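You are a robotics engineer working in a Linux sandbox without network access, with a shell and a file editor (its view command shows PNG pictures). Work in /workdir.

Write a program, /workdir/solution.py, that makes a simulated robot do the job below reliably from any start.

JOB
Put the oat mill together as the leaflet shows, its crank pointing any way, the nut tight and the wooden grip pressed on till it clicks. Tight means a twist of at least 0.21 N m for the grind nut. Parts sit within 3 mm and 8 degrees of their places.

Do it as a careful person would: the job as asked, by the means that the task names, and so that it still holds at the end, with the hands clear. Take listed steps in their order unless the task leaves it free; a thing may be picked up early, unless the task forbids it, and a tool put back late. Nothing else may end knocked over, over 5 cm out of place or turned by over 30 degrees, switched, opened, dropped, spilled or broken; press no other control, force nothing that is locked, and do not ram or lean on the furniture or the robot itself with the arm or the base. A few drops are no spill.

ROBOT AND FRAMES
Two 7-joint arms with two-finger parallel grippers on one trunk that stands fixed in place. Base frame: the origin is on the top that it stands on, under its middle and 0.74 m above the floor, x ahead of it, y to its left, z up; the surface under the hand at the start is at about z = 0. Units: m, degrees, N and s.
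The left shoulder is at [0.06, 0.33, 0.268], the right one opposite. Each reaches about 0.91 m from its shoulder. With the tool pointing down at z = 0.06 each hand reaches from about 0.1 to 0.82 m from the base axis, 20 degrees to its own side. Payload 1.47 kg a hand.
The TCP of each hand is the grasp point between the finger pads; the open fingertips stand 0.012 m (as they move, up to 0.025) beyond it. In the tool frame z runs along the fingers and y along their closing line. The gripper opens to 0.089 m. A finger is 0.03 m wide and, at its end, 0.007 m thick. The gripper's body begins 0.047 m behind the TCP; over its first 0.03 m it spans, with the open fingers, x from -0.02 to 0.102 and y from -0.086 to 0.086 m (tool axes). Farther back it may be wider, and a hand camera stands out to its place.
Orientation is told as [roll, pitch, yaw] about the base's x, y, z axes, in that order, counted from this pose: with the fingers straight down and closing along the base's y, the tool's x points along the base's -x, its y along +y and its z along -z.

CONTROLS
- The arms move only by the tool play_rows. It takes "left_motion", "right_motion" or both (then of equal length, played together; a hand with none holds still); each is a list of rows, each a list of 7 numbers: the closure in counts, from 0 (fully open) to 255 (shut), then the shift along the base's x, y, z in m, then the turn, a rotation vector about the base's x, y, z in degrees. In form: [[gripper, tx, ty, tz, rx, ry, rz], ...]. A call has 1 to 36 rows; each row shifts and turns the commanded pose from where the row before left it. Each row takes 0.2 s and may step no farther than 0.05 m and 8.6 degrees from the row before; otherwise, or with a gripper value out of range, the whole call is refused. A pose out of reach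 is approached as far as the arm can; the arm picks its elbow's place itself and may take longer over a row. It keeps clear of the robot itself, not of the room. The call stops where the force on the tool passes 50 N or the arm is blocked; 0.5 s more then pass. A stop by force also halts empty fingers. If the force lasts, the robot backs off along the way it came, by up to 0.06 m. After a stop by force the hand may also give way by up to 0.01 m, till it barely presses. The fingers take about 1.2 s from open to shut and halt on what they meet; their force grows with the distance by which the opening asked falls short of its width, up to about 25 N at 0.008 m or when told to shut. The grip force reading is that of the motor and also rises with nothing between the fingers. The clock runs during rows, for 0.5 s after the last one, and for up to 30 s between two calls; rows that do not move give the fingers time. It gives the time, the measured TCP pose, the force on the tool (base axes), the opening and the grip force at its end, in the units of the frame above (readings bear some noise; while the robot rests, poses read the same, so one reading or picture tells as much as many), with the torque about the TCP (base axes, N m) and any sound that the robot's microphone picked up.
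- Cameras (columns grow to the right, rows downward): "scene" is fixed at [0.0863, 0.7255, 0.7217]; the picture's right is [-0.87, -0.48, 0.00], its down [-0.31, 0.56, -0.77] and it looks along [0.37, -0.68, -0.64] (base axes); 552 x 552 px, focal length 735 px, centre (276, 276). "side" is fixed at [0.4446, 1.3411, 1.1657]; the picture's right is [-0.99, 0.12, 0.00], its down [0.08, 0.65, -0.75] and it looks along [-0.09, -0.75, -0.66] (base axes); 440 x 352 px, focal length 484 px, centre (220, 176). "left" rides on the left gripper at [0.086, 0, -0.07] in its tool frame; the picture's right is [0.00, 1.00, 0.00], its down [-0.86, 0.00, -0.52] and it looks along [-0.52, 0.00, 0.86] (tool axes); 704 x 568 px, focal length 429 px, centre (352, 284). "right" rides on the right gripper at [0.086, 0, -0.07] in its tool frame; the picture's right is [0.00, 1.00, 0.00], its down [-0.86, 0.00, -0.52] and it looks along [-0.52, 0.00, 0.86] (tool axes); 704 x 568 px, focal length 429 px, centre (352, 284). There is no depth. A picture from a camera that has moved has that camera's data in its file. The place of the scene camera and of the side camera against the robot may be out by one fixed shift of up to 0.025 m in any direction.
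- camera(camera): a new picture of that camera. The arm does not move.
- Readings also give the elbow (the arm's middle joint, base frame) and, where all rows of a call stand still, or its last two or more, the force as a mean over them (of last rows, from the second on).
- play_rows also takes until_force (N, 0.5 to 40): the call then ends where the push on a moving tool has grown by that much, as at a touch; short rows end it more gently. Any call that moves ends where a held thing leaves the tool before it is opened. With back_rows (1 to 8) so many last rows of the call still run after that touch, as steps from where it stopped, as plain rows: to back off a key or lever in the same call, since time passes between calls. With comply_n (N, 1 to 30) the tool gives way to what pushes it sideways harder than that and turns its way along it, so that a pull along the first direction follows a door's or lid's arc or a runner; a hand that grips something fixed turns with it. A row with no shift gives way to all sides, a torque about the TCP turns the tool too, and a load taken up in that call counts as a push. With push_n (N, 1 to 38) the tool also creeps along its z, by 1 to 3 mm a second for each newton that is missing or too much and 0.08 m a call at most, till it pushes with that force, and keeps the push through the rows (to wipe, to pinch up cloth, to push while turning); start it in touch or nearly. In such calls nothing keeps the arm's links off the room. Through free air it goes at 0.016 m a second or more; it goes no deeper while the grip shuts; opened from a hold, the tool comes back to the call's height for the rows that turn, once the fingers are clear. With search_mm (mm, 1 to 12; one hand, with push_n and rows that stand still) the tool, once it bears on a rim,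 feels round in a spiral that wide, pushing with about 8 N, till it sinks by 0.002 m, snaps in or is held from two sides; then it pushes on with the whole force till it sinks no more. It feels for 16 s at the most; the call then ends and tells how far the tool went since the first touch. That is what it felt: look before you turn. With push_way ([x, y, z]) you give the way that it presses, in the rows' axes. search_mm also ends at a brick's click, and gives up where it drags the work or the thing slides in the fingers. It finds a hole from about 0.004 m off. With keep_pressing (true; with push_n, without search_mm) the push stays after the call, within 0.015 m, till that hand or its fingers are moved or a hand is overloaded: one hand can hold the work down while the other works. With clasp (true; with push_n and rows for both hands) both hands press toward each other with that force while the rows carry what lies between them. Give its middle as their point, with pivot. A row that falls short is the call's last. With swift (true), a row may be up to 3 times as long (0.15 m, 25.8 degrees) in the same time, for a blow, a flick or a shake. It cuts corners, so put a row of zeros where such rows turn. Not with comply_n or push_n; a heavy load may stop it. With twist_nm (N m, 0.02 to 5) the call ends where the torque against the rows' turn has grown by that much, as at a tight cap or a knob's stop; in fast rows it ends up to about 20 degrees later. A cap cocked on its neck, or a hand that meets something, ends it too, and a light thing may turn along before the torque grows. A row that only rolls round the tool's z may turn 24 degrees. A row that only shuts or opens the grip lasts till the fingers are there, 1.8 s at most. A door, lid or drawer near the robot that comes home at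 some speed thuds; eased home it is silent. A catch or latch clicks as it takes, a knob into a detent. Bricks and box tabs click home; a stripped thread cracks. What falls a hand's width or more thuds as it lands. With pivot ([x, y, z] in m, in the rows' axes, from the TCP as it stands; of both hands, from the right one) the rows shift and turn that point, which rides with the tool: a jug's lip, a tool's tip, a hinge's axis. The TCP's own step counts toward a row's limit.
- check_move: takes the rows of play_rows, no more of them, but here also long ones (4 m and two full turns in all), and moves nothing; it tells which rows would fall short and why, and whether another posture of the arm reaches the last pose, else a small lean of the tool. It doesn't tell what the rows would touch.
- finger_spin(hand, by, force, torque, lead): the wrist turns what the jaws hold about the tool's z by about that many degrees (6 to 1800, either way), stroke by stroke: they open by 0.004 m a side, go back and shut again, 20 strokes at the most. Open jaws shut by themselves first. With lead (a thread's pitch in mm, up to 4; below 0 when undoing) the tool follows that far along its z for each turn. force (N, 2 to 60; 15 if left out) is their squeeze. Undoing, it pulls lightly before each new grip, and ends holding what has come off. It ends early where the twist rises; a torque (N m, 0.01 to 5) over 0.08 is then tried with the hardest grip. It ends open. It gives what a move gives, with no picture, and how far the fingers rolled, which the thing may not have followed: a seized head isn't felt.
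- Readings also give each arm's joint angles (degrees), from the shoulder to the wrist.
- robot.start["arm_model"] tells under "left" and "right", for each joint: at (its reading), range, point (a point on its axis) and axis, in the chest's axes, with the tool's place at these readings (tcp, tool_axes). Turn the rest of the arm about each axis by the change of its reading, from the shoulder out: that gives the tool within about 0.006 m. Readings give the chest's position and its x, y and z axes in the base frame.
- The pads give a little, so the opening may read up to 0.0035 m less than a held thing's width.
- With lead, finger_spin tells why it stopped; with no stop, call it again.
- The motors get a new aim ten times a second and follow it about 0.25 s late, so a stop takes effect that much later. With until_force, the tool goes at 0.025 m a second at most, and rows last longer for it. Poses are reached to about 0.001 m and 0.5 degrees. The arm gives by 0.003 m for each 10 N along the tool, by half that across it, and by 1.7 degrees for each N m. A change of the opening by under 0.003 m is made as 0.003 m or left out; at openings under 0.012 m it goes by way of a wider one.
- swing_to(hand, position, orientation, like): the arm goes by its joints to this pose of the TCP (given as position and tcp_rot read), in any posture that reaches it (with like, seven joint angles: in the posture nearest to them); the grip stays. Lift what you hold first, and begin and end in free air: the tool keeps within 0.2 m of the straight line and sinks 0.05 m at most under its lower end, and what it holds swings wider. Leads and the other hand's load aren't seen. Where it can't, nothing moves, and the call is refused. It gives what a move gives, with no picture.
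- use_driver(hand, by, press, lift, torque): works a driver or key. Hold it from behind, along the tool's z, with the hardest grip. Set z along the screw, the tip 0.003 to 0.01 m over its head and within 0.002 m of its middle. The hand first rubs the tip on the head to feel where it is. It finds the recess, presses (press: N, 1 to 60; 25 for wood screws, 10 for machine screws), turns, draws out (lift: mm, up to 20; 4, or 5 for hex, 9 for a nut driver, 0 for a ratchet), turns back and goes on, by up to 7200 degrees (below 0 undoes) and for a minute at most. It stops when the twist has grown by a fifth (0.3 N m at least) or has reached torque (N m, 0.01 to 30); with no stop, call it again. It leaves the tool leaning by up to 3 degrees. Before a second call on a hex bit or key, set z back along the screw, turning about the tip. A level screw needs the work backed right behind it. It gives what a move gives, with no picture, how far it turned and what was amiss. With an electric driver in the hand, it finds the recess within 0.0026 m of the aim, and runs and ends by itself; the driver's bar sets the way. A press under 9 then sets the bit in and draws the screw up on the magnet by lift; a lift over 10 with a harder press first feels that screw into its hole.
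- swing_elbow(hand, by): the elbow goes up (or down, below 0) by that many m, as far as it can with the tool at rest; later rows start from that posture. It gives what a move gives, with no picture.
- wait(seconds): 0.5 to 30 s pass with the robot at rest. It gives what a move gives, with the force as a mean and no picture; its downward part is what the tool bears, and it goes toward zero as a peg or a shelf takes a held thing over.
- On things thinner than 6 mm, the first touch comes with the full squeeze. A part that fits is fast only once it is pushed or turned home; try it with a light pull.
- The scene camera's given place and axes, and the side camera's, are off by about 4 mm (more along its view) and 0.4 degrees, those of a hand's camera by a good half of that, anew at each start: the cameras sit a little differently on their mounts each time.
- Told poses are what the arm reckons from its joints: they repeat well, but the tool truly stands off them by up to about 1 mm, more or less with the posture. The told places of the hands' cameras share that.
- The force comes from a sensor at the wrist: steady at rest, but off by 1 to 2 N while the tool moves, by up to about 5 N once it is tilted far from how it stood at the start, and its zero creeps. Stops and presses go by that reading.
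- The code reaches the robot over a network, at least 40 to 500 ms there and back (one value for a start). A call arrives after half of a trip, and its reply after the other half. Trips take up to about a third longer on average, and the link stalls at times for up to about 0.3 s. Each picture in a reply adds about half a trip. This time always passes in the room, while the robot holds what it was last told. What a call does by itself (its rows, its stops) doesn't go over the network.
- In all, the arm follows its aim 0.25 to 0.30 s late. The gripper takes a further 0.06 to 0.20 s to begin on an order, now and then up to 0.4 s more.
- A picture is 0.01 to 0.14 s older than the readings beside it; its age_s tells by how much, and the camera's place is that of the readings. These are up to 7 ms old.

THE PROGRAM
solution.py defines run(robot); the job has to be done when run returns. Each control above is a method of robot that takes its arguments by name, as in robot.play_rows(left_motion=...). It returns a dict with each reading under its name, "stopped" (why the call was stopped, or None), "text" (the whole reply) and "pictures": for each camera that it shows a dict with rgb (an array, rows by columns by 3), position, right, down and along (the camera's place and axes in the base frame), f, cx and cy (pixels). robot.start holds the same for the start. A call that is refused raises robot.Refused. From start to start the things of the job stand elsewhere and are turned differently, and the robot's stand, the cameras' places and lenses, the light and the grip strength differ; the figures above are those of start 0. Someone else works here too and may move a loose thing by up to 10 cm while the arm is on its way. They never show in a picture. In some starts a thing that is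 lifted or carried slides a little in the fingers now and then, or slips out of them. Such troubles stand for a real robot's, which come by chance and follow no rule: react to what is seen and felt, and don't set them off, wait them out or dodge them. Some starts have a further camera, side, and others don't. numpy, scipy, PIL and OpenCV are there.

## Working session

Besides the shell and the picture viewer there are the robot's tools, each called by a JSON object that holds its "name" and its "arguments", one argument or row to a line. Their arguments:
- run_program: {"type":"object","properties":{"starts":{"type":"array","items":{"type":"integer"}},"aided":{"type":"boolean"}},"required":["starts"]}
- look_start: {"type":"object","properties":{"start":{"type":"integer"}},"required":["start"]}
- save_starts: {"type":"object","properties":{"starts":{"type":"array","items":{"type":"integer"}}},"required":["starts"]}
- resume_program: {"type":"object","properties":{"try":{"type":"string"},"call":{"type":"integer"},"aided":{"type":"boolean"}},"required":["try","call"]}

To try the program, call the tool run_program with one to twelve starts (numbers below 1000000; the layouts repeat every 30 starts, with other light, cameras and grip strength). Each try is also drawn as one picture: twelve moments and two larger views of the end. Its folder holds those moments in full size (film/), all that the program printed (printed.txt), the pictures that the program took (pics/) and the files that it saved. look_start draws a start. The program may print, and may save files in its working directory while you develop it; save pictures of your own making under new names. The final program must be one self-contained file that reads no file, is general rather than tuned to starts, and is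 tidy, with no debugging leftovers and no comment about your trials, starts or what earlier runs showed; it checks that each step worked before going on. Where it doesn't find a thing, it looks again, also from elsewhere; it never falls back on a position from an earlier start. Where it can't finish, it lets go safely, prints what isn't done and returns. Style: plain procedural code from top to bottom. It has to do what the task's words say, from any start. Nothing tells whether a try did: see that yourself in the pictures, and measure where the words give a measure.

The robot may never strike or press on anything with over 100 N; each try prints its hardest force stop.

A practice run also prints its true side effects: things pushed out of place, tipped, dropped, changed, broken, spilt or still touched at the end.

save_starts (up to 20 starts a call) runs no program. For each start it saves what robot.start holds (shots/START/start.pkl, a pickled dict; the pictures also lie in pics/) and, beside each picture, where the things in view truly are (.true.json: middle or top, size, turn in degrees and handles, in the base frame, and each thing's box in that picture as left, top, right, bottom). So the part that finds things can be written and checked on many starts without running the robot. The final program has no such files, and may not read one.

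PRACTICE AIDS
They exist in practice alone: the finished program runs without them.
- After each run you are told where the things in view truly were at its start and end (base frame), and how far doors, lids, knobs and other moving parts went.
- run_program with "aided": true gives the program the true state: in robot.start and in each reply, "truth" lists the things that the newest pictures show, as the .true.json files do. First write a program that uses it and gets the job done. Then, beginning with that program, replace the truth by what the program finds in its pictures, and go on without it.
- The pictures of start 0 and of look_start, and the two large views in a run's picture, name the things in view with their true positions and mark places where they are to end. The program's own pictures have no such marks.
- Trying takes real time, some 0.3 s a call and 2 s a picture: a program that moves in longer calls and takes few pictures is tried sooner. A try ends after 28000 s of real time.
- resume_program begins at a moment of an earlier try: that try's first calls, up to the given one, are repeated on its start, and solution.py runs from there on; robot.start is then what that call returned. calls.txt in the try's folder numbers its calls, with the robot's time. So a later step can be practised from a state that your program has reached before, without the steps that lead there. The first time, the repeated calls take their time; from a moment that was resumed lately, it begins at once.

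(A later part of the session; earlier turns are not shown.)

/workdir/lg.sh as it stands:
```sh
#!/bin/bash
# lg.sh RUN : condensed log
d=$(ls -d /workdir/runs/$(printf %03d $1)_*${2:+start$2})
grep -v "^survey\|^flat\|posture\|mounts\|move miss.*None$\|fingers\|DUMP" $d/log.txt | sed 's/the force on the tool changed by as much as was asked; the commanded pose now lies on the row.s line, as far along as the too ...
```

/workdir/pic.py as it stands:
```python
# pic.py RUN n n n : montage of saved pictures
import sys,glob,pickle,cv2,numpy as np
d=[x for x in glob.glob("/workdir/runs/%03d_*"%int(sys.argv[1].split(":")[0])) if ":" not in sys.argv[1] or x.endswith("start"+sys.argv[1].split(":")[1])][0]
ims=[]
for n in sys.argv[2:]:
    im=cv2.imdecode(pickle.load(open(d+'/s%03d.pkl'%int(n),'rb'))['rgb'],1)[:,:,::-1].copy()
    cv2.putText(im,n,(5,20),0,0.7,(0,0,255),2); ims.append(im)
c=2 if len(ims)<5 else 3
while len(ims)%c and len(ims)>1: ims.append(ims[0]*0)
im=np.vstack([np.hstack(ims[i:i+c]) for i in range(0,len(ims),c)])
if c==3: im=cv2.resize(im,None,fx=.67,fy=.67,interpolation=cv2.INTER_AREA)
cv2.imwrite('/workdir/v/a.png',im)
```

{"name": "run_program", "arguments": {
  "starts": [218,219,220,221,222,223,224,225]
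}}

```text
start 218: the program ran to its end; ended at 1112 s after 535 calls; force stops 0; side effects: none; picture: runs/038_start218/film.png
truly, at the start (base frame, m): mill stand middle [0.201, -0.116, 0.085], turned -153.0 degrees; flour pan middle [0.347, 0.276, 0.023], turned -157.0 degrees; grey bed stone middle [0.206, 0.088, 0.019], turned 137.0 degrees; square drive sleeve middle [0.368, -0.445, 0.044], turned -90.0 degrees; beige runner stone middle [0.141, 0.224, 0.011], turned 131.0 degrees; copper hopper middle [0.298, -0.344, 0.026], turned 51.0 degrees; black crank middle [0.368, -0.324, 0.033], turned -90.0 degrees; white collar middle [0.167, -0.348, 0.011], turned 41.0 degrees; grind nut middle [0.213, -0.305, 0.018], turned -90.0 degrees; wooden grip middle [0.405, -0.435, 0.023], turned 46.0 degrees; oat mill leaflet middle [0.542, -0.143, 0.133], turned -88.0 degrees; parts board middle [0.293, -0.375, 0.013], turned -90.0 degrees; parts board middle [0.293, 0.175, 0.005], turned -90.0 degrees; teal washcloth middle [0.255, -0.58, 0.023], its own corners [[0.25, -0.589, 0.003], [0.363, -0.602, 0.005], [0.304, -0.633, 0.036], [0.126, -0.607, 0.003]], 26% lying open
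truly, at the end (base frame, m): mill stand middle [0.201, -0.116, 0.085], turned -153.0 degrees; flour pan middle [0.201, -0.116, 0.031], turned 22.0 degrees; grey bed stone middle [0.2, -0.116, 0.065], turned 135.0 degrees; square drive sleeve middle [0.2, -0.116, 0.108], turned -42.0 degrees; beige runner stone middle [0.2, -0.117, 0.085], turned 141.0 degrees; copper hopper middle [0.2, -0.116, 0.112], turned 50.0 degrees; black crank middle [0.221, -0.136, 0.14], turned -43.0 degrees; white collar middle [0.201, -0.116, 0.148], turned -136.0 degrees; grind nut middle [0.201, -0.116, 0.16], turned 68.0 degrees; wooden grip middle [0.248, -0.161, 0.151], turned -76.0 degrees
Mishap: the wooden grip is not in the fingers
Mishap: the wooden grip is not in the fingers
The oat mill is put together.

start 219: the program ran to its end; ended at 973 s after 380 calls; force stops 0; side effects: none; picture: runs/038_start219/film.png
truly, at the start (base frame, m): mill stand middle [0.424, -0.023, 0.085], turned 163.0 degrees; flour pan middle [0.423, 0.235, 0.023], turned -54.0 degrees; grey bed stone middle [0.233, 0.216, 0.009], turned 125.0 degrees; square drive sleeve middle [0.478, -0.337, 0.044], turned -92.0 degrees; beige runner stone middle [0.265, 0.304, 0.019], turned 86.0 degrees; copper hopper middle [0.36, -0.172, 0.026], turned -100.0 degrees; black crank middle [0.482, -0.216, 0.033], turned -92.0 degrees; white collar middle [0.172, -0.256, 0.005], turned -159.0 degrees; grind nut middle [0.247, -0.238, 0.008], turned -41.0 degrees; wooden grip middle [0.42, -0.207, 0.023], turned -168.0 degrees; parts board middle [0.393, 0.275, 0.005], turned -90.0 degrees; parts board middle [0.405, -0.264, 0.013], turned -92.0 degrees; oat mill leaflet middle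 [0.649, -0.019, 0.133], turned -90.0 degrees; teal washcloth middle [0.355, -0.48, 0.023], its own corners [[0.35, -0.489, 0.003], [0.463, -0.502, 0.005], [0.404, -0.533, 0.036], [0.226, -0.507, 0.003]], 26% lying open
truly, at the end (base frame, m): mill stand middle [0.424, -0.023, 0.085], turned 163.0 degrees; flour pan middle [0.425, -0.023, 0.031], turned -55.0 degrees; grey bed stone middle [0.424, -0.023, 0.065], turned 154.0 degrees; square drive sleeve middle [0.425, -0.023, 0.108], turned -48.0 degrees; beige runner stone middle [0.426, -0.023, 0.085], turned 132.0 degrees; copper hopper middle [0.426, -0.023, 0.112], turned -48.0 degrees; black crank middle [0.445, -0.044, 0.14], turned -48.0 degrees; white collar middle [0.424, -0.023, 0.148], turned 169.0 degrees; grind nut middle [0.424, -0.023, 0.16], turned 40.0 degrees; wooden grip middle [0.47, -0.072, 0.151], turned -54.0 degrees
The oat mill is put together.

start 220: the program ran to its end; ended at 969 s after 431 calls; force stops 0; side effects: none; picture: runs/038_start220/film.png
truly, at the start (base frame, m): mill stand middle [0.213, 0.055, 0.085], turned -6.0 degrees; flour pan middle [0.342, 0.35, 0.023], turned 26.0 degrees; grey bed stone middle [0.139, 0.222, 0.009], turned -88.0 degrees; square drive sleeve middle [0.368, -0.345, 0.044], turned -90.0 degrees; beige runner stone middle [0.218, 0.305, 0.021], turned -90.0 degrees; copper hopper middle [0.288, -0.215, 0.026], turned -90.0 degrees; black crank middle [0.368, -0.224, 0.033], turned -90.0 degrees; white collar middle [0.166, -0.288, 0.01], turned 75.0 degrees; grind nut middle [0.186, -0.207, 0.018], turned -90.0 degrees; wooden grip middle [0.311, -0.333, 0.023], turned 14.0 degrees; oat mill leaflet middle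 [0.536, -0.054, 0.133], turned -88.0 degrees; parts board middle [0.293, 0.275, 0.005], turned -90.0 degrees; parts board middle [0.293, -0.275, 0.013], turned -90.0 degrees
truly, at the end (base frame, m): mill stand middle [0.213, 0.055, 0.085], turned -6.0 degrees; flour pan middle [0.213, 0.054, 0.031], turned 161.0 degrees; grey bed stone middle [0.212, 0.055, 0.065], turned -36.0 degrees; square drive sleeve middle [0.213, 0.054, 0.107], turned -30.0 degrees; beige runner stone middle [0.213, 0.054, 0.085], turned -30.0 degrees; copper hopper middle [0.213, 0.054, 0.112], turned -30.0 degrees; black crank middle [0.239, 0.04, 0.14], turned -30.0 degrees; white collar middle [0.213, 0.055, 0.148], turned 6.0 degrees; grind nut middle [0.213, 0.055, 0.16], turned -35.0 degrees; wooden grip middle [0.271, 0.021, 0.151], turned 87.0 degrees
The oat mill is put together.

start 221: the program ran to its end; ended at 969 s after 400 calls; force stops 0; side effects: none; picture: runs/038_start221/film.png
truly, at the start (base frame, m): mill stand middle [0.344, -0.071, 0.085], turned 96.0 degrees; flour pan middle [0.431, 0.265, 0.023], turned 86.0 degrees; grey bed stone middle [0.261, 0.157, 0.019], turned -123.0 degrees; square drive sleeve middle [0.418, -0.397, 0.044], turned -93.0 degrees; beige runner stone middle [0.228, 0.255, 0.021], turned 42.0 degrees; copper hopper middle [0.349, -0.431, 0.026], turned 107.0 degrees; black crank middle [0.425, -0.276, 0.033], turned -93.0 degrees; white collar middle [0.262, -0.367, 0.015], turned 103.0 degrees; grind nut middle [0.221, -0.26, 0.012], turned -83.0 degrees; wooden grip middle [0.505, -0.358, 0.013], turned 28.0 degrees; parts board middle [0.347, -0.322, 0.013], turned -93.0 degrees; parts board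 middle [0.347, 0.212, 0.005], turned -87.0 degrees; teal washcloth middle [0.305, -0.53, 0.023], its own corners [[0.3, -0.539, 0.003], [0.413, -0.552, 0.005], [0.354, -0.583, 0.036], [0.176, -0.557, 0.003]], 26% lying open; oat mill leaflet middle [0.593, -0.05, 0.133], turned -90.0 degrees
truly, at the end (base frame, m): mill stand middle [0.344, -0.07, 0.085], turned 96.0 degrees; flour pan middle [0.345, -0.07, 0.031], turned 27.0 degrees; grey bed stone middle [0.344, -0.071, 0.065], turned 162.0 degrees; square drive sleeve middle [0.344, -0.071, 0.108], turned -44.0 degrees; beige runner stone middle [0.344, -0.071, 0.085], turned 46.0 degrees; copper hopper middle [0.344, -0.07, 0.112], turned -136.0 degrees; black crank middle [0.365, -0.091, 0.14], turned -45.0 degrees; white collar middle [0.344, -0.071, 0.148], turned 33.0 degrees; grind nut middle [0.344, -0.07, 0.16], turned -144.0 degrees; wooden grip middle [0.391, -0.118, 0.151], turned -176.0 degrees
The oat mill is put together.

start 222: the program ran to its end; ended at 1154 s after 475 calls; force stops 0; side effects: none; picture: runs/038_start222/film.png
truly, at the start (base frame, m): mill stand middle [0.337, 0.199, 0.085], turned 109.0 degrees; flour pan middle [0.408, 0.457, 0.023], turned 91.0 degrees; grey bed stone middle [0.273, 0.355, 0.019], turned -90.0 degrees; square drive sleeve middle [0.418, -0.195, 0.044], turned -90.0 degrees; beige runner stone middle [0.191, 0.37, 0.011], turned -34.0 degrees; copper hopper middle [0.284, -0.107, 0.026], turned 2.0 degrees; black crank middle [0.418, -0.074, 0.033], turned -90.0 degrees; white collar middle [0.194, -0.052, 0.005], turned -147.0 degrees; grind nut middle [0.201, -0.167, 0.008], turned 159.0 degrees; wooden grip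 middle [0.486, -0.162, 0.013], turned 15.0 degrees; parts board middle [0.343, 0.425, 0.005], turned -90.0 degrees; oat mill leaflet middle [0.598, 0.201, 0.133], turned -90.0 degrees; parts board middle [0.343, -0.125, 0.013], turned -90.0 degrees
truly, at the end (base frame, m): mill stand middle [0.337, 0.199, 0.085], turned 109.0 degrees; flour pan middle [0.337, 0.2, 0.031], turned 51.0 degrees; grey bed stone middle [0.337, 0.2, 0.065], turned -165.0 degrees; square drive sleeve middle [0.337, 0.2, 0.107], turned 45.0 degrees; beige runner stone middle [0.337, 0.2, 0.085], turned -135.0 degrees; copper hopper middle [0.337, 0.199, 0.112], turned 135.0 degrees; black crank middle [0.316, 0.18, 0.14], turned -135.0 degrees; white collar middle [0.337, 0.199, 0.148], turned -133.0 degrees; grind nut middle [0.337, 0.199, 0.16], turned -75.0 degrees; wooden grip middle [0.29, 0.154, 0.151], turned -90.0 degrees
Mishap: the flour pan is not in the fingers
Mishap: the square drive sleeve is not in the fingers
Mishap: the wooden grip is not in the fingers
The oat mill is put together.

start 223: the program ran to its end; ended at 969 s after 377 calls; force stops 0; side effects: none; picture: runs/038_start223/film.png
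truly, at the start (base frame, m): mill stand middle [0.343, -0.068, 0.085], turned -96.0 degrees; flour pan middle [0.434, 0.266, 0.023], turned -123.0 degrees; grey bed stone middle [0.223, 0.138, 0.019], turned 47.0 degrees; square drive sleeve middle [0.418, -0.395, 0.044], turned -90.0 degrees; beige runner stone middle [0.214, 0.249, 0.018], turned -138.0 degrees; copper hopper middle [0.27, -0.235, 0.026], turned 78.0 degrees; black crank middle [0.418, -0.274, 0.033], turned -90.0 degrees; white collar middle [0.257, -0.369, 0.015], turned -116.0 degrees; grind nut middle [0.191, -0.296, 0.008], turned -121.0 degrees; wooden grip middle [0.369, -0.304, 0.023], turned -116.0 degrees; parts board middle [0.343, -0.325, 0.013], turned -90.0 degrees; oat mill leaflet middle [0.587, -0.044, 0.133], turned -90.0 degrees; teal washcloth middle [0.305, -0.53, 0.023], its own corners [[0.3, -0.539, 0.003], [0.413, -0.552, 0.005], [0.354, -0.583, 0.036], [0.176, -0.557, 0.003]], 26% lying open; parts board middle [0.345, 0.223, 0.005], turned -94.0 degrees
truly, at the end (base frame, m): mill stand middle [0.343, -0.068, 0.085], turned -96.0 degrees; flour pan middle [0.342, -0.068, 0.031], turned 179.0 degrees; grey bed stone middle [0.343, -0.068, 0.065], turned -13.0 degrees; square drive sleeve middle [0.343, -0.068, 0.108], turned -32.0 degrees; beige runner stone middle [0.343, -0.068, 0.085], turned 61.0 degrees; copper hopper middle [0.343, -0.068, 0.112], turned 147.0 degrees; black crank middle [0.368, -0.084, 0.14], turned -33.0 degrees; white collar middle [0.343, -0.067, 0.148], turned -174.0 degrees; grind nut middle [0.343, -0.068, 0.16], turned 175.0 degrees; wooden grip middle [0.399, -0.104, 0.151], turned 6.0 degrees
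The oat mill is put together.

start 224: the program ran to its end; ended at 1473 s after 504 calls; force stops 0; side effects: none; picture: runs/038_start224/film.png
truly, at the start (base frame, m): mill stand middle [0.381, -0.047, 0.085], turned 95.0 degrees; flour pan middle [0.435, 0.2, 0.023], turned -106.0 degrees; grey bed stone middle [0.294, 0.217, 0.019], turned -166.0 degrees; square drive sleeve middle [0.484, -0.366, 0.044], turned -87.0 degrees; beige runner stone middle [0.265, 0.316, 0.019], turned 125.0 degrees; copper hopper middle [0.388, -0.272, 0.026], turned -174.0 degrees; black crank middle [0.478, -0.245, 0.033], turned -87.0 degrees; white collar middle [0.242, -0.259, 0.005], turned -49.0 degrees; grind nut middle [0.22, -0.209, 0.008], turned -4.0 degrees; wooden grip middle [0.414, -0.395, 0.023], turned -111.0 degrees; parts board middle [0.392, 0.263, 0.005], turned -92.0 degrees; oat mill leaflet middle [0.648, -0.003, 0.133], turned -91.0 degrees; parts board middle [0.406, -0.3, 0.013], turned -87.0 degrees; teal washcloth middle [0.355, -0.48, 0.023], its own corners [[0.35, -0.489, 0.003], [0.463, -0.502, 0.005], [0.404, -0.533, 0.036], [0.226, -0.507, 0.003]], 26% lying open
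truly, at the end (base frame, m): mill stand middle [0.381, -0.047, 0.085], turned 95.0 degrees; flour pan middle [0.382, -0.046, 0.031], turned -136.0 degrees; grey bed stone middle [0.381, -0.047, 0.065], turned -151.0 degrees; square drive sleeve middle [0.382, -0.047, 0.107], turned -46.0 degrees; beige runner stone middle [0.382, -0.047, 0.085], turned 134.0 degrees; copper hopper middle [0.382, -0.048, 0.112], turned -136.0 degrees; black crank middle [0.402, -0.068, 0.14], turned -46.0 degrees; white collar middle [0.381, -0.046, 0.148], turned -39.0 degrees; grind nut middle [0.381, -0.047, 0.16], turned 9.0 degrees; wooden grip middle [0.428, -0.095, 0.151], turned -40.0 degrees
Mishap: the fingers can't get round the wooden grip
Mishap: the wooden grip is not where it seemed to be
The oat mill is put together.

start 225: the program ran to its end; ended at 878 s after 355 calls; force stops 0; side effects: none; picture: runs/038_start225/film.png
truly, at the start (base frame, m): mill stand middle [0.39, -0.044, 0.085], turned 93.0 degrees; flour pan middle [0.435, 0.382, 0.023], turned 19.0 degrees; grey bed stone middle [0.322, 0.185, 0.019], turned -83.0 degrees; square drive sleeve middle [0.472, -0.349, 0.044], turned -94.0 degrees; beige runner stone middle [0.275, 0.288, 0.021], turned -135.0 degrees; copper hopper middle [0.307, -0.392, 0.024], turned 74.0 degrees; black crank middle [0.48, -0.228, 0.033], turned -94.0 degrees; white collar middle [0.283, -0.186, 0.012], turned 79.0 degrees; grind nut middle [0.304, -0.249, 0.018], turned -123.0 degrees; wooden grip middle [0.472, -0.431, 0.013], turned -130.0 degrees; parts board middle [0.402, -0.274, 0.013], turned -94.0 degrees; oat mill leaflet middle [0.652, -0.008, 0.133], turned -90.0 degrees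; parts board middle [0.383, 0.263, 0.005], turned -83.0 degrees; teal washcloth middle [0.355, -0.48, 0.023], its own corners [[0.35, -0.489, 0.003], [0.463, -0.502, 0.005], [0.404, -0.533, 0.036], [0.226, -0.507, 0.003]], 26% lying open
truly, at the end (base frame, m): mill stand middle [0.39, -0.044, 0.085], turned 93.0 degrees; flour pan middle [0.391, -0.044, 0.031], turned -41.0 degrees; grey bed stone middle [0.391, -0.044, 0.065], turned -129.0 degrees; square drive sleeve middle [0.391, -0.044, 0.108], turned -45.0 degrees; beige runner stone middle [0.391, -0.044, 0.085], turned -135.0 degrees; copper hopper middle [0.391, -0.044, 0.112], turned 135.0 degrees; black crank middle [0.412, -0.065, 0.14], turned -45.0 degrees; white collar middle [0.391, -0.044, 0.148], turned -23.0 degrees; grind nut middle [0.39, -0.044, 0.16], turned -156.0 degrees; wooden grip middle [0.439, -0.091, 0.151], turned 46.0 degrees
The oat mill is put together.
```

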